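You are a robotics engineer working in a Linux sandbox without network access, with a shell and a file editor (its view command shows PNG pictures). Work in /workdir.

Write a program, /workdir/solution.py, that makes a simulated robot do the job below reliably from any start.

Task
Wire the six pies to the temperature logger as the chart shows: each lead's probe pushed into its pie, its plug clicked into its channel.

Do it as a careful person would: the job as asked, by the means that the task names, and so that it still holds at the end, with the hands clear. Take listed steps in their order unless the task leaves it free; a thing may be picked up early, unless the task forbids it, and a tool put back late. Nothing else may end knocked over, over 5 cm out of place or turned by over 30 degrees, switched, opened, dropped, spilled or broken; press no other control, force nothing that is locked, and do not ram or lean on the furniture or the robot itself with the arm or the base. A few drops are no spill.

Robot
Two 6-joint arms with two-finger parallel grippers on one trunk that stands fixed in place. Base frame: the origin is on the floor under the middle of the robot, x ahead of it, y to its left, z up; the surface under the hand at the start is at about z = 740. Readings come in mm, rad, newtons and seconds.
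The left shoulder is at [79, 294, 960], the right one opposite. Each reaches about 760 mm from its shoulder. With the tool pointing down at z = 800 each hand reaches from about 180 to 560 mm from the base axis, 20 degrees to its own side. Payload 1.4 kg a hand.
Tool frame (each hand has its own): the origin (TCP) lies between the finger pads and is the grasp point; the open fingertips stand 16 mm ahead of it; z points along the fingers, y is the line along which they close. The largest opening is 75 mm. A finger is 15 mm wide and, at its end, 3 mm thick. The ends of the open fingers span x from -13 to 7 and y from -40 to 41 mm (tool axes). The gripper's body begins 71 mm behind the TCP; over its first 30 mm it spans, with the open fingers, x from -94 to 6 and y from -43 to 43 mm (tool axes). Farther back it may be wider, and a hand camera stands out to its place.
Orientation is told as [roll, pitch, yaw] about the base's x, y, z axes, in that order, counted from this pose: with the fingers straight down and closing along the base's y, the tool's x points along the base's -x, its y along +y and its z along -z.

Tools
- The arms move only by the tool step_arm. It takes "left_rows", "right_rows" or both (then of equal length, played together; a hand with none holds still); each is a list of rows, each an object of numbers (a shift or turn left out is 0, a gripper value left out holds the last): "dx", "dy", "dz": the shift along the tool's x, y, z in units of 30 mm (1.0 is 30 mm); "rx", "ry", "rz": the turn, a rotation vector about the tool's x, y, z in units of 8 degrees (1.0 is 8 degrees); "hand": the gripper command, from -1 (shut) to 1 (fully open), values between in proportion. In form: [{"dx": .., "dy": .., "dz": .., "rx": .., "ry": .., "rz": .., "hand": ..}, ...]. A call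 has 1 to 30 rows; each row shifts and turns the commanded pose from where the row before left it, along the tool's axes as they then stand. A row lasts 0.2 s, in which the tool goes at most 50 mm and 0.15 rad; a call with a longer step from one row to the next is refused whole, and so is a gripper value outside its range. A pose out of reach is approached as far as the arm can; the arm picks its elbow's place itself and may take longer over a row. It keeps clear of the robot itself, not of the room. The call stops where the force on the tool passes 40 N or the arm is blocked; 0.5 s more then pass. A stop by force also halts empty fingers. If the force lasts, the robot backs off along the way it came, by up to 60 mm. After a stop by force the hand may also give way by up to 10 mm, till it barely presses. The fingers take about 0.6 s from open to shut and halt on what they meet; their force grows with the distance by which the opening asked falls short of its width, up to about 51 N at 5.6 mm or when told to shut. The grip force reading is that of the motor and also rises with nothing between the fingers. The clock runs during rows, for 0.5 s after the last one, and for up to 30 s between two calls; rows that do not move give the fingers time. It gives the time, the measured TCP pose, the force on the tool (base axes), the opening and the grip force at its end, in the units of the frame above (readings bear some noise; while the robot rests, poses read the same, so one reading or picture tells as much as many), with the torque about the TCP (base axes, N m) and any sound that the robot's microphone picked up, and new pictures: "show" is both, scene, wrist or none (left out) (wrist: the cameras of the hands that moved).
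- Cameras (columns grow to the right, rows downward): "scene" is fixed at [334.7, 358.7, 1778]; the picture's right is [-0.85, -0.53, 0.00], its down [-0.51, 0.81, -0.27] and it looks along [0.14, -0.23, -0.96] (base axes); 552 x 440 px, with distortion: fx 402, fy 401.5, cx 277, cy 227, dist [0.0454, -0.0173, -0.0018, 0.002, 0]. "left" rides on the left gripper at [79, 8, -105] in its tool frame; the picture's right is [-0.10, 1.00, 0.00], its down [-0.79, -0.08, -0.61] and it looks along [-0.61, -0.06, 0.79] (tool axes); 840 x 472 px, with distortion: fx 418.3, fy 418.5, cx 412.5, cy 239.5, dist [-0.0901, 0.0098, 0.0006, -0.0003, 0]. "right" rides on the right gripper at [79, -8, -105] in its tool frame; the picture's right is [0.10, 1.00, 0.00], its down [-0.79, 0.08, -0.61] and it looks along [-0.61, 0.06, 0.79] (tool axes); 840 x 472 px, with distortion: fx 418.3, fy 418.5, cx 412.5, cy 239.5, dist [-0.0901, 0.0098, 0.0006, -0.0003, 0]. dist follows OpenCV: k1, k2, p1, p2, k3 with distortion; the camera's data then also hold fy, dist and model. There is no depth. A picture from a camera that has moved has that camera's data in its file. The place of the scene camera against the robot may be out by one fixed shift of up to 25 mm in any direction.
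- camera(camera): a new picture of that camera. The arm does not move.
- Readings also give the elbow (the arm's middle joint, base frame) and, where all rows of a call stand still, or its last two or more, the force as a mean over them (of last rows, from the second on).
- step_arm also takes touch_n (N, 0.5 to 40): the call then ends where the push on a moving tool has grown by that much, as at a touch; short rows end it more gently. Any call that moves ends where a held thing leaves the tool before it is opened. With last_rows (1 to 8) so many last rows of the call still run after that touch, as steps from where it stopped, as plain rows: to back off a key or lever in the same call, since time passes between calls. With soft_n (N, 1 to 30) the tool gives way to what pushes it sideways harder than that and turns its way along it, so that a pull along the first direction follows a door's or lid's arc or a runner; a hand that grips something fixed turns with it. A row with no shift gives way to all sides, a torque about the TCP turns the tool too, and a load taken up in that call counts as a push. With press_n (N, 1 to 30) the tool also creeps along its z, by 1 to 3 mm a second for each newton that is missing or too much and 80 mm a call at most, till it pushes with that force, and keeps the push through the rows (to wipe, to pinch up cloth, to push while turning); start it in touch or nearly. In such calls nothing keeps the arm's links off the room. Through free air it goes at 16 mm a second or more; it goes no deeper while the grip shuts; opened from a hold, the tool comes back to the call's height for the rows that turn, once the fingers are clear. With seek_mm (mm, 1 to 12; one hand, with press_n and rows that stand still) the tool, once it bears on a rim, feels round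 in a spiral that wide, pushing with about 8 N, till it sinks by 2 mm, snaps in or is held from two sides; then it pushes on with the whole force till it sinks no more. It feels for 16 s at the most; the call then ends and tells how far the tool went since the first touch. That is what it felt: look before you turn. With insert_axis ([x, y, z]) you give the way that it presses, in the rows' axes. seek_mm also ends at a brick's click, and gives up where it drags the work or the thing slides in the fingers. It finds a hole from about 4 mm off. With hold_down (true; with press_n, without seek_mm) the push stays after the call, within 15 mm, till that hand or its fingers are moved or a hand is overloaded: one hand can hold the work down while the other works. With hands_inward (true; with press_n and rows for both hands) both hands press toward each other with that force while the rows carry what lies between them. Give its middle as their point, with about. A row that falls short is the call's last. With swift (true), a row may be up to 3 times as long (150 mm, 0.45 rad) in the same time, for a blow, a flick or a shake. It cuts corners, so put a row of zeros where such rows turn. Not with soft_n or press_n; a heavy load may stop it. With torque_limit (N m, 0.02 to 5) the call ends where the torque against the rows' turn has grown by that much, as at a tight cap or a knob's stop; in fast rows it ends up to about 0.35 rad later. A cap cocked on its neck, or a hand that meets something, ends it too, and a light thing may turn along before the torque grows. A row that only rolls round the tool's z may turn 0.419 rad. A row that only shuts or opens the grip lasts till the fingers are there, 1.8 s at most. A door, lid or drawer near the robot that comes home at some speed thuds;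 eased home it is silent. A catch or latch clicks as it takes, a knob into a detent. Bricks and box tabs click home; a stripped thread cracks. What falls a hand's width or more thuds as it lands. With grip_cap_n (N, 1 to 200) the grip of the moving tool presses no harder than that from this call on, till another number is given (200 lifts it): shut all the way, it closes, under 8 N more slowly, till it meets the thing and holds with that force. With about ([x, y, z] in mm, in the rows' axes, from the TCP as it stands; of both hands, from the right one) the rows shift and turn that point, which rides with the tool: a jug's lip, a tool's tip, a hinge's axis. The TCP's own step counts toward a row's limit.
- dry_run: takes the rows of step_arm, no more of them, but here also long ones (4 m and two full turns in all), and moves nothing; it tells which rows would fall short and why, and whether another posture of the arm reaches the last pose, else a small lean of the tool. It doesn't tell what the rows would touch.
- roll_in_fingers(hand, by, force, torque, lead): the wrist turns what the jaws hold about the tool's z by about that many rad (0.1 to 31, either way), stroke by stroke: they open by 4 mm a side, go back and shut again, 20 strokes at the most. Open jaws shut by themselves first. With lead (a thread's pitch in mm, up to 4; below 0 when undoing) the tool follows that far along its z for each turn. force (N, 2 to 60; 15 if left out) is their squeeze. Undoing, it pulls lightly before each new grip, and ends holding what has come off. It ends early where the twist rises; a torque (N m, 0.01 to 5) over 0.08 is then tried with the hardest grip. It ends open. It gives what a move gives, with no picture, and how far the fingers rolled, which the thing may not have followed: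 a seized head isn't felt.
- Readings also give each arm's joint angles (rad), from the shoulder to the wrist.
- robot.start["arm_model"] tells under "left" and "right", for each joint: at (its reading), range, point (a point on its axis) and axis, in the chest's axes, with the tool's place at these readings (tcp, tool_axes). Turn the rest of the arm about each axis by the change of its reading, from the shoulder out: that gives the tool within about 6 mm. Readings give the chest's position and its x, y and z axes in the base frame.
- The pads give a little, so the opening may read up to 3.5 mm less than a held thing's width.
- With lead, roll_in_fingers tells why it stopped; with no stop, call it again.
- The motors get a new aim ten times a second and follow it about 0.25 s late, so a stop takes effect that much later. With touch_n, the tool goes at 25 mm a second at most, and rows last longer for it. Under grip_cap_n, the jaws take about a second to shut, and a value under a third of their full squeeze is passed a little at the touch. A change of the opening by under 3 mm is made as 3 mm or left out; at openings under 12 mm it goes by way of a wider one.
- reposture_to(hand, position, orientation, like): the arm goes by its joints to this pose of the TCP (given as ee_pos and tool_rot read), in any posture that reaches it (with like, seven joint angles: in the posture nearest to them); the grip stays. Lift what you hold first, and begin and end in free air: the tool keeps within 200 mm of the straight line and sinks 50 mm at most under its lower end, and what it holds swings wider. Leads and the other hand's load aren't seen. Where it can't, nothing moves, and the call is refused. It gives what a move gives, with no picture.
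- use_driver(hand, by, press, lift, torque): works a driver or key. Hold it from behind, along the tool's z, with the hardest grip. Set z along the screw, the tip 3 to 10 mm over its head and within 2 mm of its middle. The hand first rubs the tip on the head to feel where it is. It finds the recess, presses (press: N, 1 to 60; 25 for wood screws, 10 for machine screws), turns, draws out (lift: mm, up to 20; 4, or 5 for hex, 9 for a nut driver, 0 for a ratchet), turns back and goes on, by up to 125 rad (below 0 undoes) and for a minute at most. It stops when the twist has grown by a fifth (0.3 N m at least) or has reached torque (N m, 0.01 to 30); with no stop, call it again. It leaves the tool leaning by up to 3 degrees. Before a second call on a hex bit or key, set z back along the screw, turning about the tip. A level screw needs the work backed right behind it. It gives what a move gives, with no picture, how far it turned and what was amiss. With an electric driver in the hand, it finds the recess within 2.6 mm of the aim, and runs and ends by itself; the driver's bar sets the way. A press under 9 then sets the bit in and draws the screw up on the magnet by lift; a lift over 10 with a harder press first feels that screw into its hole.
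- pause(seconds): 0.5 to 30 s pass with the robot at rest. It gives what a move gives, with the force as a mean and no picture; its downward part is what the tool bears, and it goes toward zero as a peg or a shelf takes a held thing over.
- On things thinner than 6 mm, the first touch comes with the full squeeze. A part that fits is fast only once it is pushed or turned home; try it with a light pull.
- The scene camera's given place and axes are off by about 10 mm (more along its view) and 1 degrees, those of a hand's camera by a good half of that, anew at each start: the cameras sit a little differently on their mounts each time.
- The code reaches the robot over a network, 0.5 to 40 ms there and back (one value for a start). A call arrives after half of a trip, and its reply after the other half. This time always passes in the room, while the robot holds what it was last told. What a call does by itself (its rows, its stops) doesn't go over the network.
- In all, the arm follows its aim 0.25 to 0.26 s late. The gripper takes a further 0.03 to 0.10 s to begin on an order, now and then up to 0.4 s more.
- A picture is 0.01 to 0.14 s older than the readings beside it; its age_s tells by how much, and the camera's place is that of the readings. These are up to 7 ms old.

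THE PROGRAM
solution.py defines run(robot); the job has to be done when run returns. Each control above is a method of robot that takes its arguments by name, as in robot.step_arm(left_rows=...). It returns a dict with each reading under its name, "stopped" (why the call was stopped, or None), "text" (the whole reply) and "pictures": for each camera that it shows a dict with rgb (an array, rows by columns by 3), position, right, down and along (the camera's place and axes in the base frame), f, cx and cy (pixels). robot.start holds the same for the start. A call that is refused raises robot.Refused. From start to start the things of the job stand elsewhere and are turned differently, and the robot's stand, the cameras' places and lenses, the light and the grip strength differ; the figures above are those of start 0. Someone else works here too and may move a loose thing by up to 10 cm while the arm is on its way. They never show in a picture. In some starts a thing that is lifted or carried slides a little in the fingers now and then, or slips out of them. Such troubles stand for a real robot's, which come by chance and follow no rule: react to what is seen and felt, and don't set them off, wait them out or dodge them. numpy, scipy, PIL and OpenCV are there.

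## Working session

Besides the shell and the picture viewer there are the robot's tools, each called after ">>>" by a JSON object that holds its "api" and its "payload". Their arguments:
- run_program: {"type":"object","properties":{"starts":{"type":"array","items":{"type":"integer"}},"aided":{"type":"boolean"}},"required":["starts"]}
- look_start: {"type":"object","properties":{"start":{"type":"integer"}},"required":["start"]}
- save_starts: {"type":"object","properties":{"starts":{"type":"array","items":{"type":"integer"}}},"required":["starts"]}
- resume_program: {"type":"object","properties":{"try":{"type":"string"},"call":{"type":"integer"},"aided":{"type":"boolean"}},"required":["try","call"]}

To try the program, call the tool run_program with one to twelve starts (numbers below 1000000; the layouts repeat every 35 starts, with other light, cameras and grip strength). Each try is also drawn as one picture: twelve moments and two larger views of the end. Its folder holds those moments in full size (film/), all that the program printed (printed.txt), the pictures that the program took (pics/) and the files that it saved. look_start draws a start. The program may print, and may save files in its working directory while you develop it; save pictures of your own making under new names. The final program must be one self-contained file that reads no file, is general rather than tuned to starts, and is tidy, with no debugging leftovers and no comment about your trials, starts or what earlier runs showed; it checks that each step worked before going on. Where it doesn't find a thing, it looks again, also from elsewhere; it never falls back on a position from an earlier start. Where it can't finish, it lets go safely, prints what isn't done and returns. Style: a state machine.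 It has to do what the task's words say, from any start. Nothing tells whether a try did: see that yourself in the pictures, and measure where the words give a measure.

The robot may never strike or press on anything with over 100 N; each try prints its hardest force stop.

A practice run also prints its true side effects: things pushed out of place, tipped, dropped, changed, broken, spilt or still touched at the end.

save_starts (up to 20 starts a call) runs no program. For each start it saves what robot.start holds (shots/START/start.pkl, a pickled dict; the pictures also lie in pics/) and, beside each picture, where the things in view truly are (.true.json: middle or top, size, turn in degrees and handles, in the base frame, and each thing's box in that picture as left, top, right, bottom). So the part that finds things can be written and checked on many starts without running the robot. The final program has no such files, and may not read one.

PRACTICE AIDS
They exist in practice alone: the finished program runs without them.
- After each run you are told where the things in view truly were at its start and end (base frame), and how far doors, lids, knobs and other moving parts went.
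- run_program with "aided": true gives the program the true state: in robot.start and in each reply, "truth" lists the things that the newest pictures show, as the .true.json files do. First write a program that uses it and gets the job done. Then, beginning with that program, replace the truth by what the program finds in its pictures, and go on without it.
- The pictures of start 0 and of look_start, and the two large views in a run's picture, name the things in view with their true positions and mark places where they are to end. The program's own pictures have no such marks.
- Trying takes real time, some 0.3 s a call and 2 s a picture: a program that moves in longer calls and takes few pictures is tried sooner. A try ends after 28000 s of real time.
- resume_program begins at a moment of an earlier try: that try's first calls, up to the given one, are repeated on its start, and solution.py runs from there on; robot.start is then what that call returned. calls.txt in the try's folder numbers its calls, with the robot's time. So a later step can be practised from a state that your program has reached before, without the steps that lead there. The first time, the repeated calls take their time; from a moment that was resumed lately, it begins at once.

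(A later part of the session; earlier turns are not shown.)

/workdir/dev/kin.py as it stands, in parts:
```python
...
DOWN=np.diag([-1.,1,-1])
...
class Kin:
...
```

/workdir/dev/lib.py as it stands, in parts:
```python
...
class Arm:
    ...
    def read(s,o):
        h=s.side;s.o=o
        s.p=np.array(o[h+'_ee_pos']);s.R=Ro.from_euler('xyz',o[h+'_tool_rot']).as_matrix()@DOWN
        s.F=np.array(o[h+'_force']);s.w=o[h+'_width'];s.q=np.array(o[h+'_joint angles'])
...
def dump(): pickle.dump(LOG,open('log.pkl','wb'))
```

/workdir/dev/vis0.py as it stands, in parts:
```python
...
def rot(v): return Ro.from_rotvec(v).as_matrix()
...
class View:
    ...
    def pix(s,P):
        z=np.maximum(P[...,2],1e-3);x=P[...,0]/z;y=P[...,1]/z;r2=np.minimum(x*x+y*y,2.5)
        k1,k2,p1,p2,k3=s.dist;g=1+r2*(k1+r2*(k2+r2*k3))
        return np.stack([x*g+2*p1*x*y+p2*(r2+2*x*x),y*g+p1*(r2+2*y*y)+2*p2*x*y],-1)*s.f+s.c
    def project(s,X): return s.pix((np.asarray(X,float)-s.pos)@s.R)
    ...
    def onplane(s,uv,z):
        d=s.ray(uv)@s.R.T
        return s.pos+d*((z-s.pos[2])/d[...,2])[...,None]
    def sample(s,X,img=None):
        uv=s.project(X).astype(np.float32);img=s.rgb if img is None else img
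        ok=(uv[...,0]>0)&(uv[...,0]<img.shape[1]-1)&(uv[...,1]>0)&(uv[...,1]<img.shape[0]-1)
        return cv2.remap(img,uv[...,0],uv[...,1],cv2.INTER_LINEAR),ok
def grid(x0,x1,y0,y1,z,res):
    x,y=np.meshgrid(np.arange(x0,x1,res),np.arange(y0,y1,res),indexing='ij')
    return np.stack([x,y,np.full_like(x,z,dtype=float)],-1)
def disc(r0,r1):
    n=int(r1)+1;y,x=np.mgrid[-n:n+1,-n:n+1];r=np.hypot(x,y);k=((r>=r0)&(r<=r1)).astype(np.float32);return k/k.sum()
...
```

View /workdir/tmp/a.png

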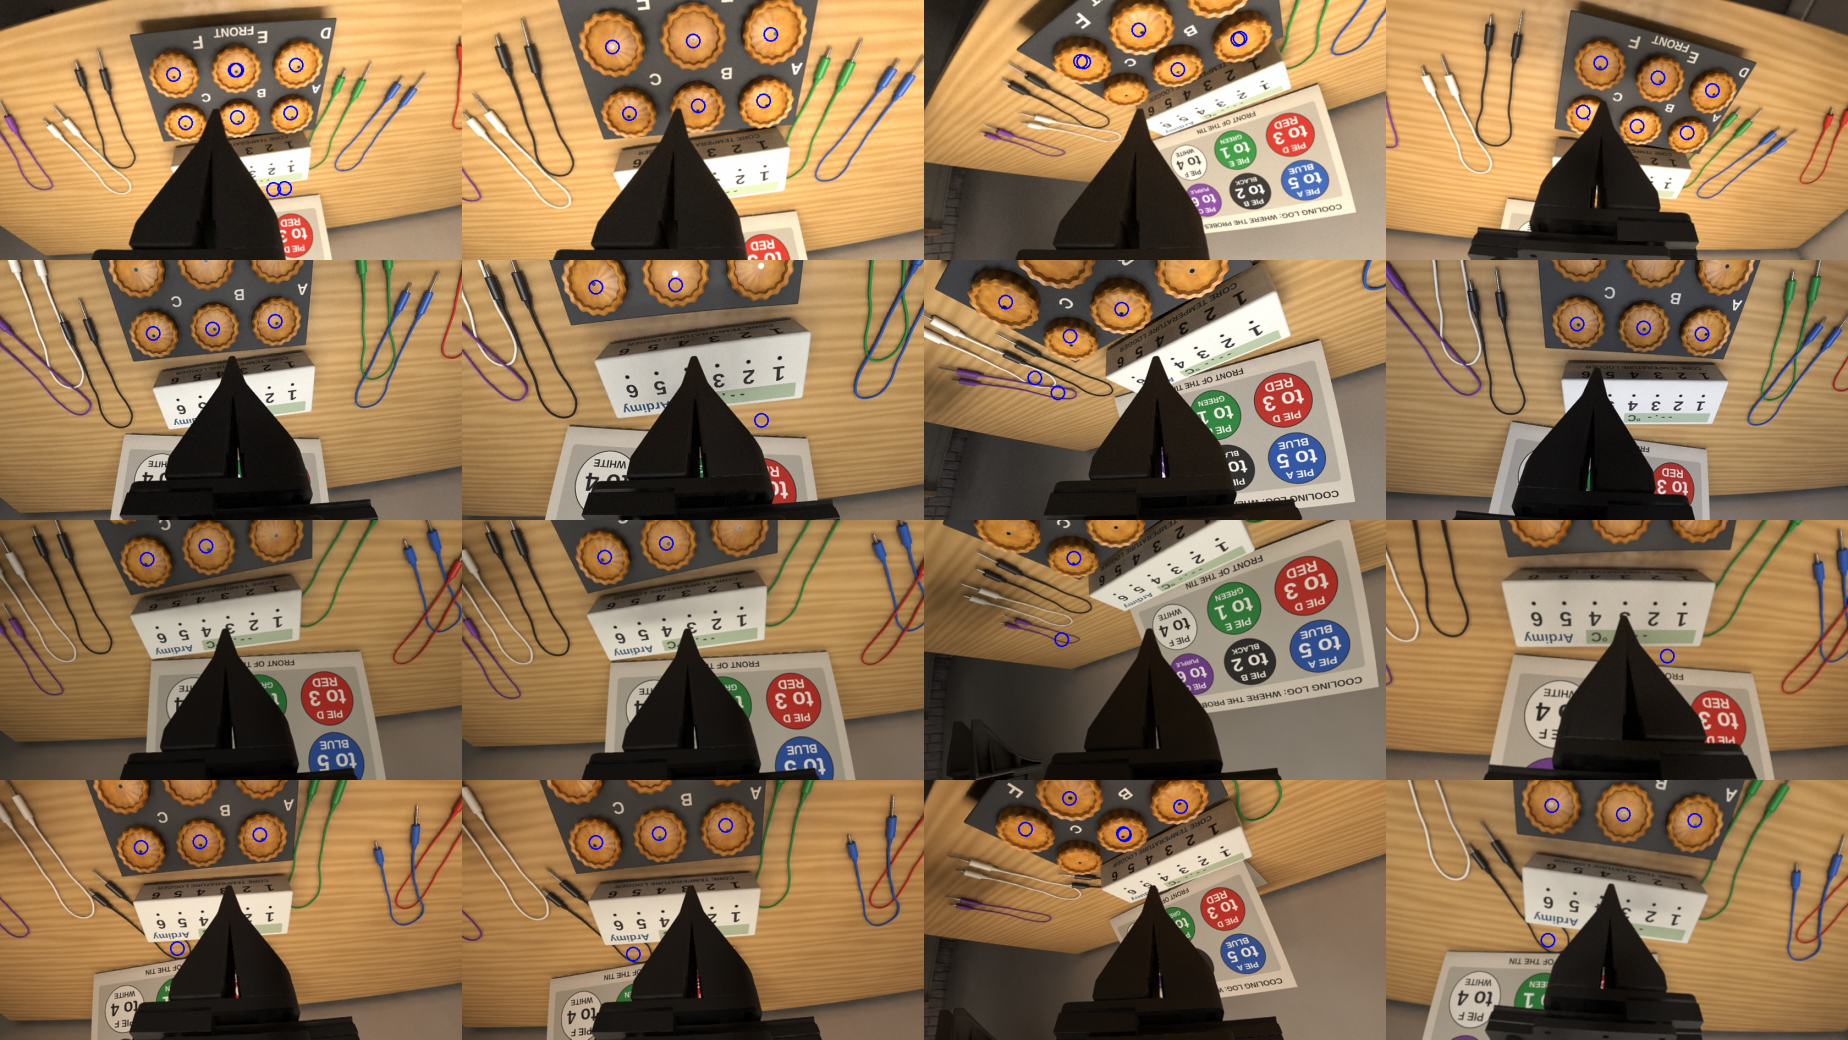

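```bash
cd /workdir; cat >> dev/vis0.py <<'EOF'
def spots(v,kind,box=(130,680,-260,330),z=None,res=.7):
    z=z or (785 if kind=='pie' else 795)
    G=grid(*box,z,res);im,ok=v.sample(G);im=im.astype(np.float32)+3
    f=lambda a,r0,r1: cv2.filter2D(a,-1,disc(r0/res,r1/res))
    red=(im[...,0]-im[...,2])/(im[...,0]+im[...,2])
    if kind=='pie':
        a=im[...,0]-im[...,2]; good=(red>.22)&ok; r0,r1=4.5,10
    else:
        a=im[...,1]; good=(red<.2)&ok&(a>.75*cv2.dilate(a,np.ones((31,31))))&(a>70); r0,r1=4.2,5.8
    ring=f(a,r0,r1);S=(1-f(a,0,1.6)/np.maximum(ring,5))*(f(good.astype(np.float32),r0,r1)>.93)
    pk=np.argwhere((S==cv2.dilate(S,np.ones((11,11))))&(S>.4))
    out=[];n=int(4.2/res);yy,xx=np.mgrid[-n:n+1,-n:n+1]
    for i,j in pk:
        if min(i,j)<n or i+n>=S.shape[0] or j+n>=S.shape[1]: continue
        w=np.clip(1-a[i-n:i+n+1,j-n:j+n+1]/ring[i,j]-.25,0,.6)*(np.hypot(xx,yy)<=n)
        P=G[i,j]+res*np.array([(w*yy).sum(),(w*xx).sum(),0])/w.sum()
        d=2*res*np.sqrt((w>.25).sum()/np.pi)
        if d>2.8: out.append((*P,S[i,j],d))
    return np.array(out).reshape(-1,5)
EOF
cat > dev/t3.py <<'EOF'
from vis0 import *
import pickle,time
D={}
for st in range(4):
    log=pickle.load(open(f'/workdir/runs/004_start{st}/log.pkl','rb'));D[st]=[]
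    for i,o in enumerate(log):
        for h,p in o.get('pictures',{}).items():
            if h=='scene':continue
            v=View(p);a=spots(v,'pie');b=spots(v,'log')
            D[st].append(dict(i=i,h=h,q=np.array(o[h+'_joint angles']),p=o[h+'_ee_pos'],r=o[h+'_tool_rot'],F=o[h+'_force'],pie=v.project(a[:,:3]),log=v.project(b[:,:3]),a=a,b=b))
    print(st,[(len(d['pie']),len(d['log'])) for d in D[st]])
    print(np.median(np.vstack([d['a'] for d in D[st]]),0),np.median(np.vstack([d['b'] for d in D[st]]),0))
pickle.dump(D,open('/workdir/tmp/spots.pkl','wb'))
EOF
cd dev; time python3 t3.py
```

```text
0 [(32, 0), (51, 2), (54, 1), (43, 1), (40, 2), (58, 3), (25, 2), (51, 4), (47, 1), (43, 0), (81, 6), (52, 1), (41, 0), (25, 0), (19, 0), (30, 5), (37, 5), (35, 5), (39, 1), (51, 0), (42, 0), (48, 0), (40, 0), (61, 0), (59, 0), (20, 0), (20, 0), (47, 2), (36, 0), (57, 0), (48, 0), (27, 0), (70, 0), (58, 0), (34, 0), (35, 0)]
[ 4.65510598e+02 -5.59066461e+01  7.85000000e+02  5.69980353e-01
  5.11891295e+00] [5.67649361e+02 1.16952293e+02 7.95000000e+02 5.88541865e-01
 3.35111516e+00]
1 [(9, 4), (49, 3), (20, 6), (31, 4), (11, 7), (24, 7), (9, 5), (33, 6), (39, 7), (30, 5), (39, 7), (18, 3), (29, 1), (19, 0), (22, 5), (7, 1), (11, 0), (18, 4), (37, 4), (5, 4), (5, 4), (4, 5), (7, 6), (8, 2), (40, 4), (11, 6), (10, 6), (22, 6), (13, 4), (15, 3), (18, 2), (3, 6), (10, 1), (22, 1), (6, 3), (13, 4)]
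[ 4.35840048e+02 -5.95918823e+01  7.85000000e+02  6.52779818e-01
  5.58519193e+00] [4.76249483e+02 7.99375889e+01 7.95000000e+02 7.91293830e-01
 4.32627106e+00]
2 [(26, 5), (31, 7), (32, 6), (34, 7), (30, 7), (36, 6), (31, 4), (47, 3), (27, 6), (18, 6), (49, 3), (51, 5), (39, 4), (32, 2), (11, 7), (36, 2), (28, 2), (42, 4), (40, 7), (24, 5), (33, 6), (15, 6), (24, 6), (40, 3), (31, 3), (14, 6), (20, 6), (25, 2), (28, 4), (42, 3), (33, 1), (22, 6), (60, 1), (24, 2), (30, 3), (36, 5)]
[ 3.58142310e+02 -1.61134499e+02  7.85000000e+02  6.02814376e-01
  5.23937445e+00] [ 4.11347844e+02 -1.85009415e+01  7.95000000e+02  7.03799129e-01
  3.86953447e+00]
3 [(24, 5), (56, 3), (46, 5), (37, 5), (26, 5), (35, 5), (36, 3), (28, 5), (15, 6), (16, 6), (24, 6), (44, 3), (49, 1), (38, 0), (16, 5), (37, 2), (45, 1), (39, 3), (37, 4), (18, 5), (22, 4), (15, 5), (22, 5), (35, 4), (66, 3), (36, 5), (45, 3), (51, 4), (19, 4), (19, 2), (46, 0), (25, 2), (60, 1), (35, 0), (18, 4), (22, 4)]
[4.20549436e+02 3.94928913e+00 7.85000000e+02 5.85903108e-01
 5.23937445e+00] [ 4.72253024e+02 -4.78787310e+01  7.95000000e+02  6.97804242e-01
  3.98843313e+00]
real	0m28.109s
user	0m26.251s
sys	0m2.345s
```

```bash
cd /workdir; python3 - <<'EOF'
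s=open('dev/vis0.py').read()
s=s[:s.index('def spots')]+'''
def spots(v,kind,box=(130,680,-260,330),z=None,res=.7):
    z=z or (785 if kind=='pie' else 795)
    G=grid(*box,z,res);im,ok=v.sample(G);im=cv2.GaussianBlur(im.astype(np.float32)+3,(0,0),.6/res)
    red=(im[...,0]-im[...,2])/(im[...,0]+im[...,2])
    if kind=='pie': a=im[...,0]-im[...,2]; good=(red>.2)&ok; r0,r1=5,9
    else: a=im[...,1]; good=(red<.2)&ok&(a>70); r0,r1=4.4,5.4
    K=(disc(r0/res,r1/res)>0).astype(np.uint8)
    ring=cv2.erode(a*good,K);S=(ring-a)/np.maximum(cv2.dilate(a,K),5)*(ring>8)
    pk=np.argwhere((S==cv2.dilate(S,np.ones((11,11))))&(S>.25))
    out=[];n=int(4.6/res);yy,xx=np.mgrid[-n:n+1,-n:n+1]
    for i,j in pk:
        if min(i,j)<n or i+n>=S.shape[0] or j+n>=S.shape[1]: continue
        w=np.clip((ring[i,j]-a[i-n:i+n+1,j-n:j+n+1])/(ring[i,j]-a[i,j])-.25,0,.5)*(np.hypot(xx,yy)<=n)
        P=G[i,j]+res*np.array([(w*yy).sum(),(w*xx).sum(),0])/w.sum()
        d=2*res*np.sqrt((w>.25).sum()/np.pi)
        if d>3: out.append((*P,S[i,j],d))
    return np.array(out).reshape(-1,5)
'''
open('dev/vis0.py','w').write(s)
EOF
cd dev; time python3 t3.py
```

```text
0 [(4, 7), (5, 9), (5, 11), (6, 6), (6, 3), (4, 7), (5, 11), (5, 11), (4, 6), (5, 7), (2, 10), (6, 2), (4, 3), (3, 2), (6, 4), (1, 11), (1, 9), (4, 11), (6, 4), (5, 9), (6, 2), (5, 3), (6, 3), (2, 4), (4, 6), (5, 8), (5, 8), (6, 10), (5, 3), (3, 1), (1, 1), (5, 5), (0, 6), (1, 4), (3, 5), (5, 2)]
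[3.98169963e+02 6.32496809e+01 7.85000000e+02 4.84071404e-01
 4.67290682e+00] [5.59660961e+02 8.60233833e+01 7.95000000e+02 4.03591439e-01
 4.10426110e+00]
1 [(6, 5), (6, 3), (4, 10), (4, 4), (2, 8), (3, 7), (6, 7), (6, 8), (3, 10), (4, 9), (1, 8), (4, 3), (5, 1), (5, 1), (3, 6), (3, 6), (1, 1), (5, 6), (5, 4), (5, 5), (5, 8), (3, 9), (4, 11), (6, 3), (6, 8), (3, 10), (5, 12), (3, 11), (6, 8), (5, 7), (5, 3), (3, 10), (3, 1), (2, 0), (6, 4), (6, 10)]
[3.66909253e+02 4.59087319e+01 7.85000000e+02 7.20315486e-01
 5.05760640e+00] [4.83614750e+02 8.99653423e+01 7.95000000e+02 7.50349283e-01
 4.39778452e+00]
2 [(3, 6), (5, 8), (3, 9), (3, 8), (3, 8), (2, 9), (6, 8), (6, 8), (1, 8), (3, 9), (1, 6), (4, 7), (6, 4), (6, 2), (3, 11), (4, 8), (1, 3), (6, 8), (4, 8), (3, 9), (3, 5), (0, 7), (1, 8), (5, 7), (6, 7), (1, 9), (1, 10), (0, 5), (4, 4), (3, 3), (7, 2), (0, 10), (4, 1), (2, 2), (4, 7), (3, 5)]
[ 3.08091607e+02 -2.42459470e+01  7.85000000e+02  6.75331473e-01
  4.99554753e+00] [ 4.15040171e+02 -2.61244685e+00  7.95000000e+02  6.89857602e-01
  4.17957493e+00]
3 [(6, 7), (6, 3), (4, 9), (4, 5), (3, 5), (4, 6), (6, 9), (6, 10), (3, 10), (5, 10), (2, 9), (6, 4), (6, 2), (5, 1), (3, 7), (1, 8), (1, 4), (5, 8), (6, 4), (4, 8), (4, 4), (3, 6), (3, 5), (6, 5), (6, 6), (4, 8), (4, 7), (1, 7), (5, 4), (5, 3), (6, 1), (3, 6), (2, 2), (2, 0), (5, 8), (5, 4)]
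[ 3.62256000e+02 -3.06277858e+01  7.85000000e+02  6.46552622e-01
  4.99554753e+00] [ 4.76616882e+02 -2.18230239e+01  7.95000000e+02  6.23093009e-01
  4.25355545e+00]
real	0m21.071s
user	0m18.581s
sys	0m2.882s
```

```bash
cd /workdir; cat > dev/t4.py <<'EOF'
from vis0 import *
import pickle,itertools
np.set_printoptions(precision=2,suppress=True,linewidth=200)
D=pickle.load(open('/workdir/tmp/spots.pkl','rb'))
PIE=np.array([[42.5,85],[42.5,0],[42.5,-85],[-42.5,85],[-42.5,0],[-42.5,-85]])
def cplx(a): return a[:,0]+1j*a[:,1]
def match(M,C,shift,tol,sc=.2):
    M=cplx(M);C=cplx(C);best=(0,0,None)
    for i,j in itertools.combinations(range(len(M)),2):
        for a,b in itertools.permutations(range(len(C)),2):
            s=(C[a]-C[b])/(M[i]-M[j])
            if abs(s-1)>sc: continue
            P=(M-M[i])*s+C[a]
            sh=abs(P.mean()-M.mean())
            if sh>shift: continue
            d=np.abs(P[:,None]-C[None]);m=d.min(1)<tol
            sco=m.sum()-d.min(1)[m].sum()/tol/4-sh/shift*.3
            if sco>best[0]: best=(sco,m.sum(),{k:d[k].argmin() for k in np.where(m)[0]})
    return best[2] or {}
OUT={}
for st in range(4):
    log=pickle.load(open(f'/workdir/runs/004_start{st}/log.pkl','rb'))
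    for d in D[st]: d['v']=View(log[d['i']]['pictures'][d['h']])
    d0=[d for d in D[st] if len(d['pie'])==6 and d['h']=='left'][0]
    m=match(PIE+d0['a'][:,:2].mean(0),d0['a'],30,10,.35)
    z=cplx(d0['a'][[m[k] for k in range(6)]]);s=np.vdot(cplx(PIE),z-z.mean());P=cplx(PIE)*s/abs(s)+z.mean()
    P=np.c_[P.real,P.imag,np.full(6,785.)]
    def pnp(v,X,uv):
        p0,R0=v.pos0,v.R0
        def f(x):
            v.pos=p0+x[:3];v.R=rot(np.radians(x[3:]))@R0
            return np.r_[(v.project(X)-uv).ravel(),x[:3]/60,x[3:]/12]
        o=least_squares(f,np.zeros(6));f(o.x);return np.abs(o.fun[:-6]).max()
    L=[]
    for d in D[st]:
        v=d['v'];v.pos0,v.R0=v.pos.copy(),v.R.copy();d['obs']={}
        m=match(P,d['a'],60,10)
        if len(m)>=4:
            e=pnp(v,P[list(m)],d['pie'][list(m.values())])
            if e<2:
                d['obs']={k:d['pie'][j] for k,j in m.items()}
                if len(m)>=5 and len(d['log']): L+=list(v.onplane(d['log'],795)[:,:2])
    L=np.array(L);best=(0,)
    for cx in np.arange(P[:,0].max()+50,P[:,0].max()+150,3):
      for cy in np.arange(-60,60,3)+P[:,1].mean():
        for a in np.radians(np.arange(-20,21,2)):
            c=np.array([cx,cy])+np.outer(36*(2.5-np.arange(6)),[-np.sin(a),np.cos(a)])
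            n=np.sqrt(np.exp(-(np.linalg.norm(c[:,None]-L[None],axis=2)/5)**2).sum(1)).sum()
            if n>best[0]:best=(n,c)
    X=np.vstack([P,np.c_[best[1],np.full(6,795.)]])
    for d in D[st]:
        v=d['v']
        if d['obs'] and len(d['log']):
            c=v.onplane(d['log'],795)
            for k in range(6,12):
                e=np.linalg.norm(c-X[k],axis=1)
                if e.min()<7: d['obs'][k]=d['log'][e.argmin()]
    V=[d for d in D[st] if len(d['obs'])>=6]
    def f(x):
        XX=X+x[:36].reshape(12,3);r=[]
        for i,d in enumerate(V):
            v=d['v'];y=x[37+6*i:43+6*i];v.pos=d['p1']+y[:3];v.R=rot(np.radians(y[3:]))@d['R1'];v.f=np.array([418.3,418.5])*(1+x[36]/100)
            r+=list((v.project(XX[list(d['obs'])])-np.array(list(d['obs'].values()))).ravel())
        return np.r_[r,x[:18]/3,x[18:36]/50]
    for d in V: d['p1'],d['R1']=d['v'].pos.copy(),d['v'].R.copy()
    o=least_squares(f,np.zeros(37+6*len(V)),loss='soft_l1',f_scale=.4,max_nfev=25);f(o.x)
    X=X+o.x[:36].reshape(12,3)
    print(st,len(V),'rms',np.sqrt(np.mean(o.fun[:-36]**2)),'f%',o.x[36]);print(X.T)
    print(np.linalg.norm(np.diff(X[6:],axis=0),axis=1),np.linalg.norm(X[:3]-X[3:6],axis=1),np.linalg.norm(X[[0,1,3,4]]-X[[1,2,4,5]],axis=1))
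    OUT[st]=(X,[{k:d[k] for k in ('i','h','q','p','r','F','obs','pie','log')} for d in D[st]])
pickle.dump(OUT,open('/workdir/tmp/obs.pkl','wb'))
EOF
cd dev; time python3 t4.py
```

```text
0 24 rms 0.03267029515057026 f% 0.11142237966261363
[[463.52 462.83 462.1  378.65 377.95 377.23 563.16 566.14 569.04 571.96 574.9  577.83]
 [159.03  74.07 -10.88 159.83  74.85 -10.1  166.86 129.7   92.53  55.35  18.2  -18.94]
 [785.1  785.08 785.13 784.96 784.93 784.93 788.65 788.6  788.61 788.66 788.6  788.59]]
[37.28 37.28 37.29 37.27 37.25] [84.88 84.89 84.88] [84.96 84.95 84.98 84.95]
1 22 rms 0.032484005743371284 f% 0.12676374389224854
[[388.01 386.37 384.74 303.1  301.49 299.85 489.34 490.56 491.77 492.93 494.07 495.29]
 [143.64  58.66 -26.25 145.3   60.31 -24.62 168.98 131.68  94.39  57.12  19.81 -17.42]
 [785.12 785.09 785.1  784.97 784.91 784.95 788.43 788.39 788.39 788.41 788.45 788.47]]
[37.32 37.31 37.29 37.33 37.26] [84.92 84.9  84.91] [85.   84.92 85.01 84.94]
2 12 rms 0.025959316769275983 f% 0.2228125256951677
[[ 302.25  312.    321.74  217.84  227.62  237.4   407.11  409.65  412.17  414.7   417.33  419.79]
 [  61.39  -23.04 -107.43   51.67  -32.76 -117.13   66.71   29.51   -7.67  -44.87  -82.1  -119.24]
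 [ 785.09  785.1   785.11  784.95  784.93  784.96  788.45  788.45  788.47  788.55  788.35  788.46]]
[37.29 37.27 37.28 37.32 37.23] [84.97 84.94 84.9 ] [84.99 84.95 84.99 84.93]
3 20 rms 0.028704330729508263 f% 0.22481236861822293
[[ 373.67  373.69  373.7   288.73  288.78  288.8   488.1   487.13  486.19  485.22  484.22  483.25]
 [  33.    -51.98 -136.93   33.04  -51.98 -136.93   45.54    8.23  -29.02  -66.31 -103.59 -140.87]
 [ 785.1   785.08  785.13  784.97  784.92  784.94  788.49  788.55  788.49  788.53  788.57  788.61]]
[37.32 37.26 37.3  37.29 37.29] [84.94 84.91 84.9 ] [84.98 84.95 85.02 84.95]
real	0m15.582s
user	0m22.456s
sys	0m0.229s
```

```bash
cd /workdir
cat > dev/t5.py <<'EOF'
from vis0 import *
from kin import Kin,DOWN
import pickle,sys
np.set_printoptions(precision=2,suppress=True,linewidth=220)
OUT=pickle.load(open('/workdir/tmp/obs.pkl','rb'))
def fkfull(K,q,dax=None):
    R=np.eye(3);t=np.zeros(3);P=[];A=[];Rs=[];ts=[]
    for k in range(6):
        P.append(R@K.pt[k]+t);A.append(R@K.ax[k])
        r=rot(K.ax[k]*(q[k]-K.at[k]));t=t+R@(K.pt[k]-r@K.pt[k]);R=R@r
    return R@K.tcp+t,R@K.R,np.array(P),np.array(A)
def grav(p,R,P,A):
    m=[(1,(P[1]+P[2])/2,1.),(2,(P[2]+P[3])/2,.9),(3,P[4],.4),(4,P[5],.4),(5,p+R@[-40,0,-90],.7)]
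    return np.array([sum(A[k]@np.cross(c-P[k],[0,0,-9.81*w/1000]) for j,c,w in m if j>=k) for k in range(6)])
for st in range(4):
    log=pickle.load(open(f'/workdir/runs/004_start{st}/log.pkl','rb'));X,D=OUT[st]
    for h in ('left','right'):
        K=Kin(log[0]['arm_model'][h],np.array([0,0,960.]))
        V=[d for d in D if d['h']==h and len(d['obs'])>=6]
        for d in V:
            d['v']=v=View(log[d['i']]['pictures'][h]);d['c0'],d['R0']=v.pos.copy(),v.R.copy()
            q=d['q'][K.idx];p,R,d['P'],d['A']=fkfull(K,q);d['g']=grav(p,R,d['P'],d['A']);d['fe']=np.linalg.norm(p-d['p'])
            d['dq']=np.sign(q-np.array(log[max(d['i']-1,0)][h+'_joint angles'])[K.idx])
            d['qq']=q
        out=[]
        for name,use in (('off',[1,0,0,0,0]),('off+grav',[1,1,0,0,0]),('+sign',[1,1,1,0,0]),('+gain',[1,1,0,1,0]),('+sign+gain',[1,1,1,1,0]),('+dir',[1,1,0,0,1]),('all',[1,1,1,1,1])):
            def f(x):
                r=[];c=X.mean(0);XX=(X-c)@rot([0,0,np.radians(x[3])]).T+c+x[:3]
                for d in V:
                    e=np.radians(x[10:16]+use[1]*x[16:22]*d['g']+use[2]*x[22:28]*np.tanh(d['g']/.1)+use[3]*x[28:34]*(d['qq']-K.at)+use[4]*x[34:40]*d['dq'])
                    R=d['R0']@rot(np.radians(x[7:10]));p=d['c0']+d['R0']@x[4:7]
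                    for k in range(5,-1,-1):
                        w=rot(d['A'][k]*e[k]);p=d['P'][k]+w@(p-d['P'][k]);R=w@R
                    v=d['v'];v.pos,v.R=p,R
                    r+=list((v.project(XX[list(d['obs'])])-np.array(list(d['obs'].values()))).ravel())
                return np.r_[r,.3*x/np.r_[50,50,1,10,[8]*3,[1]*3,[2]*6,[1]*6,[.5]*6,[1]*6,[.3]*6]]
            o=least_squares(f,np.zeros(40),max_nfev=15)
            out.append(f'{name} {np.sqrt(np.mean(o.fun[:-40]**2)):.2f}')
            if name=='off+grav' or name=='all': print('   ',o.x[:4],o.x[4:10],'\n       ',*[o.x[10+6*k:16+6*k] for k in range(5) if use[k]])
        print(st,h,len(V),'fk err',round(max(d['fe'] for d in V),1),out)
EOF
cd dev; time python3 t5.py
```

```text
    [11.48  2.64 -3.19 -4.17] [ 9.22 -5.39  5.88 -0.24 -1.83  2.46] 
        [ 0.71  1.75  3.7  -2.04  3.08  0.59] [-0.   -0.15 -0.61  0.73 -0.13  0.59]
    [10.87  5.13 -0.76 -4.43] [ 8.99 -4.1   7.5   0.36 -0.98  0.98] 
        [ 0.63 -2.58  0.83 -0.46  3.26 -1.28] [-0.    0.37 -0.19  0.63 -0.53  0.42] [-0.   -0.16  0.05  0.03  0.34  1.04] [ 1.13 -0.27  2.12  1.63  0.49  0.3 ] [-0.1  -0.09  0.05 -0.01  0.    0.  ]
0 left 13 fk err 0.7 ['off 1.31', 'off+grav 1.21', '+sign 1.15', '+gain 0.93', '+sign+gain 0.88', '+dir 0.80', 'all 0.50']
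    [27.54 13.94 -8.17 -4.22] [ 0.86  2.87 -8.98 -0.3   1.79 -1.99] 
        [ 0.28  4.08 -2.92 -3.83  0.09 -1.18] [ 0.   -0.22  0.38 -0.29 -1.51  0.67]
    [22.23  9.86  0.04 -4.01] [ 5.21  2.54 -7.84  0.42  0.64 -0.9 ] 
        [ 0.27 -0.72 -2.93 -2.26  0.04 -2.84] [-0.    0.15  0.26  0.44 -2.08  0.59] [ 0.   -0.04 -0.18  0.7   0.31  1.47] [ 1.09  0.86  1.77  1.26 -0.45  0.51] [-0.13 -0.02  0.03 -0.04 -0.06 -0.1 ]
0 right 11 fk err 0.8 ['off 1.04', 'off+grav 0.82', '+sign 0.80', '+gain 0.54', '+sign+gain 0.49', '+dir 0.50', 'all 0.24']
    [-23.34  -2.04  -8.54  -0.87] [-5.29 -6.87  3.54 -1.65  0.45 -0.87] 
        [-1.31  3.68  1.7   2.66 -0.56 -4.01] [ 0.   -0.19 -0.56  1.49  1.78 -0.04]
    [-25.53  -5.62  -0.39  -1.81] [-2.83 -2.71  4.69 -0.75 -0.34  0.9 ] 
        [-1.18 -0.4  -3.6   4.72 -0.73 -2.6 ] [-0.    0.28  0.33  0.48 -1.72 -0.01] [ 0.   -0.03 -0.23 -0.01  0.94 -0.04] [0.86 0.34 1.46 0.54 2.38 0.24] [-0.1  -0.09  0.18  0.01 -0.06 -0.07]
1 left 10 fk err 0.7 ['off 1.25', 'off+grav 1.07', '+sign 1.02', '+gain 0.78', '+sign+gain 0.67', '+dir 0.61', 'all 0.43']
    [-6.03 15.94 -8.67 -1.66] [18.44 -3.23 -4.72 -0.53 -1.37  1.36] 
        [-0.16  4.47  0.52 -2.93 -1.04  1.55] [ 0.   -0.24 -0.29  0.37 -0.09  0.  ]
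    [-10.22   7.44  -1.61  -1.89] [13.21 -3.81 -0.94  0.02 -0.32  0.62] 
        [-0.1  -2.14  0.13 -1.07 -0.69  3.04] [-0.    0.33 -0.18  0.42 -1.37 -0.02] [-0.   -0.13  0.01  0.26  0.18 -0.04] [ 1.16 -0.66  1.63  0.89  0.18  0.12] [-0.07 -0.05 -0.04  0.01 -0.08  0.04]
1 right 12 fk err 0.9 ['off 1.15', 'off+grav 0.88', '+sign 0.73', '+gain 0.74', '+sign+gain 0.60', '+dir 0.70', 'all 0.44']
    [25.25 -6.71 -5.73 -2.59] [ -0.82  -2.52 -10.52  -0.23   0.92   0.6 ] 
        [ 0.07  4.28  3.42 -4.49  1.45 -2.68] [-0.   -0.27 -0.87  1.47  0.56  0.4 ]
    [23.33 -7.07 -0.95 -2.69] [ 0.2  -4.78 -4.    0.2   0.3   1.34] 
        [ 0.11 -0.42 -1.46 -1.83  1.58 -1.53] [ 0.    0.26 -0.19  1.47 -0.27  0.03] [ 0.   -0.03 -0.09  0.04  0.38  0.08] [ 0.76 -0.28  1.88  1.87  1.67  0.07] [-0.07 -0.05  0.07 -0.11 -0.09 -0.1 ]
2 left 8 fk err 1.0 ['off 1.21', 'off+grav 0.80', '+sign 0.73', '+gain 0.51', '+sign+gain 0.42', '+dir 0.47', 'all 0.22']
    [ 4.6   3.55 -1.07 -1.46] [-10.49  14.35  -5.77   0.    -0.25   0.78] 
        [ 0.07  2.01  4.5  -3.82 -1.98  1.14] [-0.   -0.2  -0.17 -0.71 -0.14  0.  ]
    [-1.21  4.49 -0.1  -2.05] [-5.89  3.91  1.68 -0.04 -0.27  0.67] 
        [ 0.04 -1.6   1.88 -0.98 -1.79  1.97] [ 0.    0.18 -0.05 -0.16 -0.02 -0.  ] [-0.   -0.1   0.12  0.08  0.07 -0.01] [0.6  0.72 0.87 0.14 0.05 0.3 ] [-0.15 -0.24  0.01  0.01  0.04 -0.18]
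2 right 4 fk err 0.7 ['off 0.55', 'off+grav 0.30', '+sign 0.30', '+gain 0.17', '+sign+gain 0.16', '+dir 0.13', 'all 0.08']
    [-21.74   9.35  -9.01  -0.58] [  0.57  -5.67 -12.56  -0.95  -1.3    3.49] 
        [-0.15  2.85 -0.26  0.14  0.21  3.03] [ 0.   -0.18  0.26 -0.16  0.25 -0.31]
    [-26.91  13.24  -2.04  -0.68] [-1.59 -3.59 -8.88 -0.2  -0.51  2.25] 
        [-0.16 -6.94  5.3   1.03  0.27  1.61] [ 0.    1.   -0.74  1.03 -5.57 -0.01] [ 0.   -0.43  0.33  0.15  0.95 -0.03] [ 1.23 -5.12  1.48  1.21  0.54  0.2 ] [-0.16 -0.04  0.03  0.04 -0.07  0.01]
3 left 11 fk err 0.8 ['off 1.31', 'off+grav 1.15', '+sign 1.06', '+gain 1.00', '+sign+gain 0.92', '+dir 0.86', 'all 0.61']
    [-11.9   24.61  -4.49  -1.11] [  7.37  -0.61 -15.22  -0.66  -1.75   0.7 ] 
        [-0.28  5.53  3.2   0.5  -0.71 -2.53] [ 0.   -0.41 -1.01  1.76  3.18  0.04]
    [-9.71 17.88 -0.32 -1.97] [  3.5    2.1  -16.21   0.04  -0.47  -0.65] 
        [-1.02  1.52 -1.79  1.03 -0.48 -0.54] [-0.   -0.05  0.11  0.2  -3.72  0.02] [-0.    0.1  -0.11  0.16  2.16  0.06] [ 0.1   1.62  1.53  1.07  4.37 -0.04] [-0.03 -0.09  0.05  0.04  0.02  0.03]
3 right 9 fk err 0.7 ['off 1.21', 'off+grav 0.94', '+sign 0.79', '+gain 0.77', '+sign+gain 0.59', '+dir 0.74', 'all 0.56']
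real	0m27.783s
user	0m49.932s
sys	0m0.348s
```

```bash
cd /workdir
python3 - <<'EOF'
import cv2,numpy as np
P='/workdir/runs/003_start0/pics/'
def crop(f,x0,y0,x1,y1,s,g=.55):
    im=cv2.imread(P+f)[y0:y1,x0:x1];im=((im/255.)**g*255).astype(np.uint8)
    return cv2.resize(im,None,fx=s,fy=s,interpolation=cv2.INTER_CUBIC)
a=crop('009_left.png',300,20,800,270,3,.8)
b=crop('029_right.png',220,160,470,380,3);c=crop('028_left.png',240,170,540,302,2.5);d=crop('009_left.png',310,170,497,252,4)
H=np.zeros((660,1500,3),np.uint8);H[:660,:750]=b;H[:c.shape[0],750:750+c.shape[1]]=c;H[330:330+d.shape[0],750:750+d.shape[1]]=d
cv2.imwrite('/workdir/tmp/a.png',np.vstack([a,H]))
EOF
```

```text
(no output)
```

View /workdir/tmp/a.png

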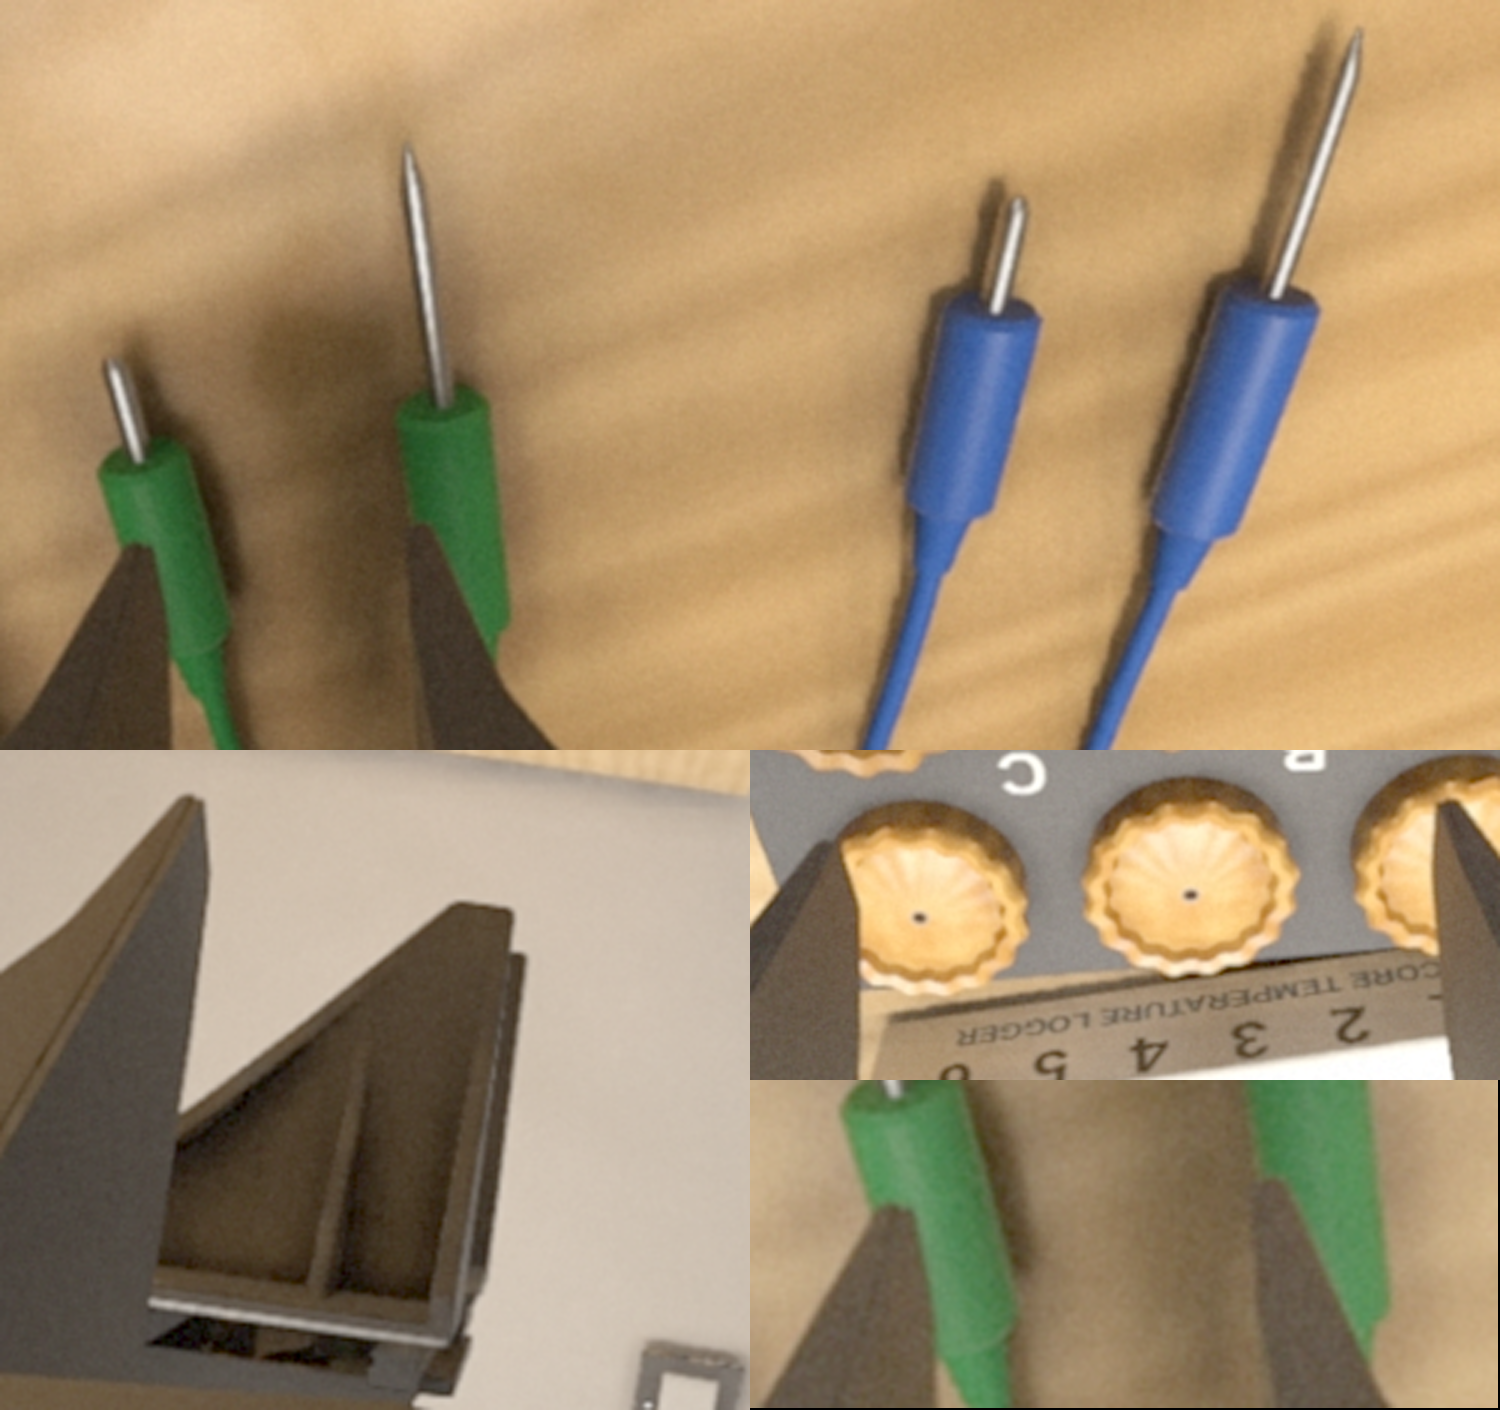

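```bash
cd /workdir; cat > dev/t6.py <<'EOF'
from vis0 import *
from kin import Kin,DOWN
import pickle,sys
np.set_printoptions(precision=2,suppress=True,linewidth=220)
OUT=pickle.load(open('/workdir/tmp/obs.pkl','rb'))
exec(open('t5.py').read().split("for st in")[0].split("OUT=")[1].split("\n",1)[1])
def rots(w):
    return Ro.from_rotvec(w).as_matrix()
mv=lambda R,v:np.einsum('nij,nj->ni',R,v)
terms=['off','gain','grav','dir','sign','quad','sin2','tilt','shift']
size=dict(off=6,gain=6,grav=6,dir=6,sign=6,quad=6,sin2=12,tilt=18,shift=18)
sd=dict(off=2,gain=1.2,grav=.5,dir=.2,sign=.5,quad=1,sin2=.3,tilt=.3,shift=1.5)
sets=[]
for st in range(4):
    log=pickle.load(open(f'/workdir/runs/004_start{st}/log.pkl','rb'));X,D=OUT[st]
    for h in ('left','right'):
        K=Kin(log[0]['arm_model'][h],np.array([0,0,960.]))
        V=[d for d in D if d['h']==h]
        for d in V:
            d['v']=v=View(log[d['i']]['pictures'][h]);d['c0'],d['R0']=v.pos.copy(),v.R.copy()
            q=d['q'][K.idx];p,R,d['P'],d['A']=fkfull(K,q);d['g']=grav(p,R,d['P'],d['A'])
            j=d['i'];dq=np.zeros(6)
            while j>0:
                s=np.array(log[j][h+'_joint angles'])[K.idx]-np.array(log[j-1][h+'_joint angles'])[K.idx]
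                dq=np.where((dq==0)&(abs(s)>.012),np.sign(s),dq);j-=1
            d['dq']=dq;d['qq']=q-np.array([.5,.5,1.3,1.1,1.57,0])
        sets.append((st,h,X,V))
def fit(X,V,use,x0=None):
    G={k:np.array([d[k] for d in V]) for k in('c0','R0','P','A','g','dq','qq')}
    sl={};n=10
    for t in use: sl[t]=slice(n,n+size[t]);n+=size[t]
    S=np.r_[50,50,1,10,[8]*3,[1]*3,np.concatenate([[sd[t]]*size[t] for t in use])]
    vi=np.concatenate([[i]*len(d['obs']) for i,d in enumerate(V)]).astype(int);ki=np.concatenate([list(d['obs']) for d in V]).astype(int);uv=np.array([u for d in V for u in d['obs'].values()])
    def poses(x):
        c=X.mean(0);XX=(X-c)@rot([0,0,np.radians(x[3])]).T+c+x[:3]
        q=G['qq'];B=dict(off=1+0*q,gain=q,grav=G['g'],dir=G['dq'],sign=np.tanh(G['g']/.1),quad=q*q)
        e=sum(x[sl[t]]*B[t] for t in use if t in B)
        if 'sin2' in use: a=x[sl['sin2']];e=e+a[:6]*np.sin(2*q)+a[6:]*np.cos(2*q)
        R=G['R0']@rot(np.radians(x[7:10]));p=G['c0']+G['R0']@x[4:7]
        for k in range(5,-1,-1):
            w=G['A'][:,k]*e[:,k,None]
            if 'tilt' in use or 'shift' in use:
                a=G['A'][:,k];b=G['A'][:,{0:1,1:0,2:0,3:4,4:3,5:4}[k]]
                if k==0: b=np.tile([1.,0,0],(len(a),1))
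                if k in(2,3): b=G['P'][:,k]-G['P'][:,k-1];b/=np.linalg.norm(b,axis=1)[:,None]
                F=np.stack([a,b,np.cross(a,b)],2)
                if 'tilt' in use: w=w+F@x[sl['tilt']][3*k:3*k+3]
                if 'shift' in use: p=p+F@x[sl['shift']][3*k:3*k+3]
            w=rots(np.radians(w));p=G['P'][:,k]+mv(w,p-G['P'][:,k]);R=w@R
        return XX,p,R
    def f(x):
        XX,p,R=poses(x)
        return np.r_[(V[0]['v'].pix(np.einsum('ni,nij->nj',XX[ki]-p[vi],R[vi]))-uv).ravel(),.3*x/S]
    o=least_squares(f,np.zeros(n),max_nfev=12)
    J=o.jac;ev=-.5*(o.fun@o.fun)/.09-.5*np.linalg.slogdet(J.T@J/.09*np.outer(S,S))[1]
    return np.sqrt(np.mean(o.fun[:-n]**2)),ev,poses(o.x),{t:o.x[sl[t]] for t in use}
for st,h,X,V in sets:
    for it in range(2):
        _,_,(XX,p,R),_=fit(X,V,['off','gain','grav','dir'])
        for d,pp,RR in zip(V,p,R):
            d['v'].pos,d['v'].R=pp,RR;d['obs']={}
            for k in range(12):
                c=d['pie' if k<6 else 'log']
                if len(c):
                    e=np.linalg.norm(c-d['v'].project(XX[k]),axis=1)
                    if e.min()<(3 if it else 5): d['obs'][k]=c[e.argmin()]
base=['off','gain','grav','dir']
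for use in [base,['off','gain','dir'],['off','grav','dir','tilt','shift']]+[base+[t] for t in ['sign','quad','sin2','tilt','shift']]+[base+['tilt','shift'],base+['sin2','tilt','shift','sign']]:
    r=[fit(X,V,use) for st,h,X,V in sets]
    print(use,np.array([a[0] for a in r]),round(sum(a[1] for a in r)))
for t in use: A=np.array([a[3][t] for a in r]);print(t,A.mean(0),'\n   sd',A.std(0))
EOF
cd dev; time python3 t6.py
```

```text
['off', 'gain', 'grav', 'dir'] [0.63 0.6  0.57 0.62 0.56 0.58 0.69 0.59] -5622
['off', 'gain', 'dir'] [0.69 0.69 0.7  0.71 0.67 0.69 0.79 0.8 ] -7389
['off', 'grav', 'dir', 'tilt', 'shift'] [0.38 0.53 0.35 0.52 0.45 0.41 0.49 0.47] -4002
['off', 'gain', 'grav', 'dir', 'sign'] [0.58 0.5  0.56 0.59 0.47 0.58 0.67 0.56] -5104
['off', 'gain', 'grav', 'dir', 'quad'] [0.47 0.5  0.53 0.6  0.49 0.55 0.57 0.47] -4567
['off', 'gain', 'grav', 'dir', 'sin2'] [0.45 0.46 0.51 0.56 0.46 0.52 0.5  0.46] -4224
['off', 'gain', 'grav', 'dir', 'tilt'] [0.48 0.53 0.38 0.53 0.46 0.43 0.51 0.49] -4175
['off', 'gain', 'grav', 'dir', 'shift'] [0.46 0.54 0.53 0.61 0.51 0.54 0.61 0.53] -4858
['off', 'gain', 'grav', 'dir', 'tilt', 'shift'] [0.38 0.49 0.34 0.49 0.4  0.41 0.44 0.45] -3672
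['off', 'gain', 'grav', 'dir', 'sin2', 'tilt', 'shift', 'sign'] [0.29 0.28 0.31 0.36 0.21 0.39 0.24 0.4 ] -2734
off [-0.46 -0.17 -2.08 -0.21 -0.14 -0.93] 
   sd [1.06 1.14 0.7  1.86 1.65 1.55]
gain [-0.35  0.71  1.38  0.53  0.04  0.21] 
   sd [0.78 1.12 0.63 0.4  0.58 0.36]
grav [-0.    0.06  0.3   0.53 -0.32  0.02] 
   sd [0.   0.12 0.21 0.58 0.39 0.05]
dir [-0.11 -0.04  0.02 -0.03 -0.09 -0.03] 
   sd [0.03 0.03 0.05 0.04 0.04 0.03]
sin2 [ 0.28  0.12 -0.02  0.21 -0.1  -0.2  -0.23  0.3  -0.    0.08 -0.19  0.18] 
   sd [0.47 0.27 0.27 0.3  0.17 0.26 0.47 0.31 0.18 0.33 0.31 0.14]
tilt [-0.01  0.02  0.16 -0.   -0.03 -0.04 -0.05 -0.1   0.05 -0.   -0.05  0.   -0.   -0.02  0.09 -0.02 -0.01  0.36] 
   sd [0.02 0.29 0.56 0.03 0.03 0.32 0.02 0.26 0.31 0.04 0.42 0.28 0.04 0.05 0.28 0.03 0.07 0.42]
shift [-0.12  0.11 -0.01 -0.01 -0.13 -0.29 -0.01  3.08  0.39 -0.01  3.3  -0.21  0.4  -0.01 -0.54 -0.14  0.27 -0.57] 
   sd [0.72 0.07 0.1  0.87 0.73 2.5  0.86 0.65 0.24 0.84 0.86 0.34 0.77 0.83 1.77 0.37 0.88 0.87]
sign [ 0.   -0.01 -0.13  0.11  0.03  0.23] 
   sd [0.   0.07 0.04 0.17 0.19 0.46]
real	0m17.368s
user	0m32.816s
sys	0m0.314s
```

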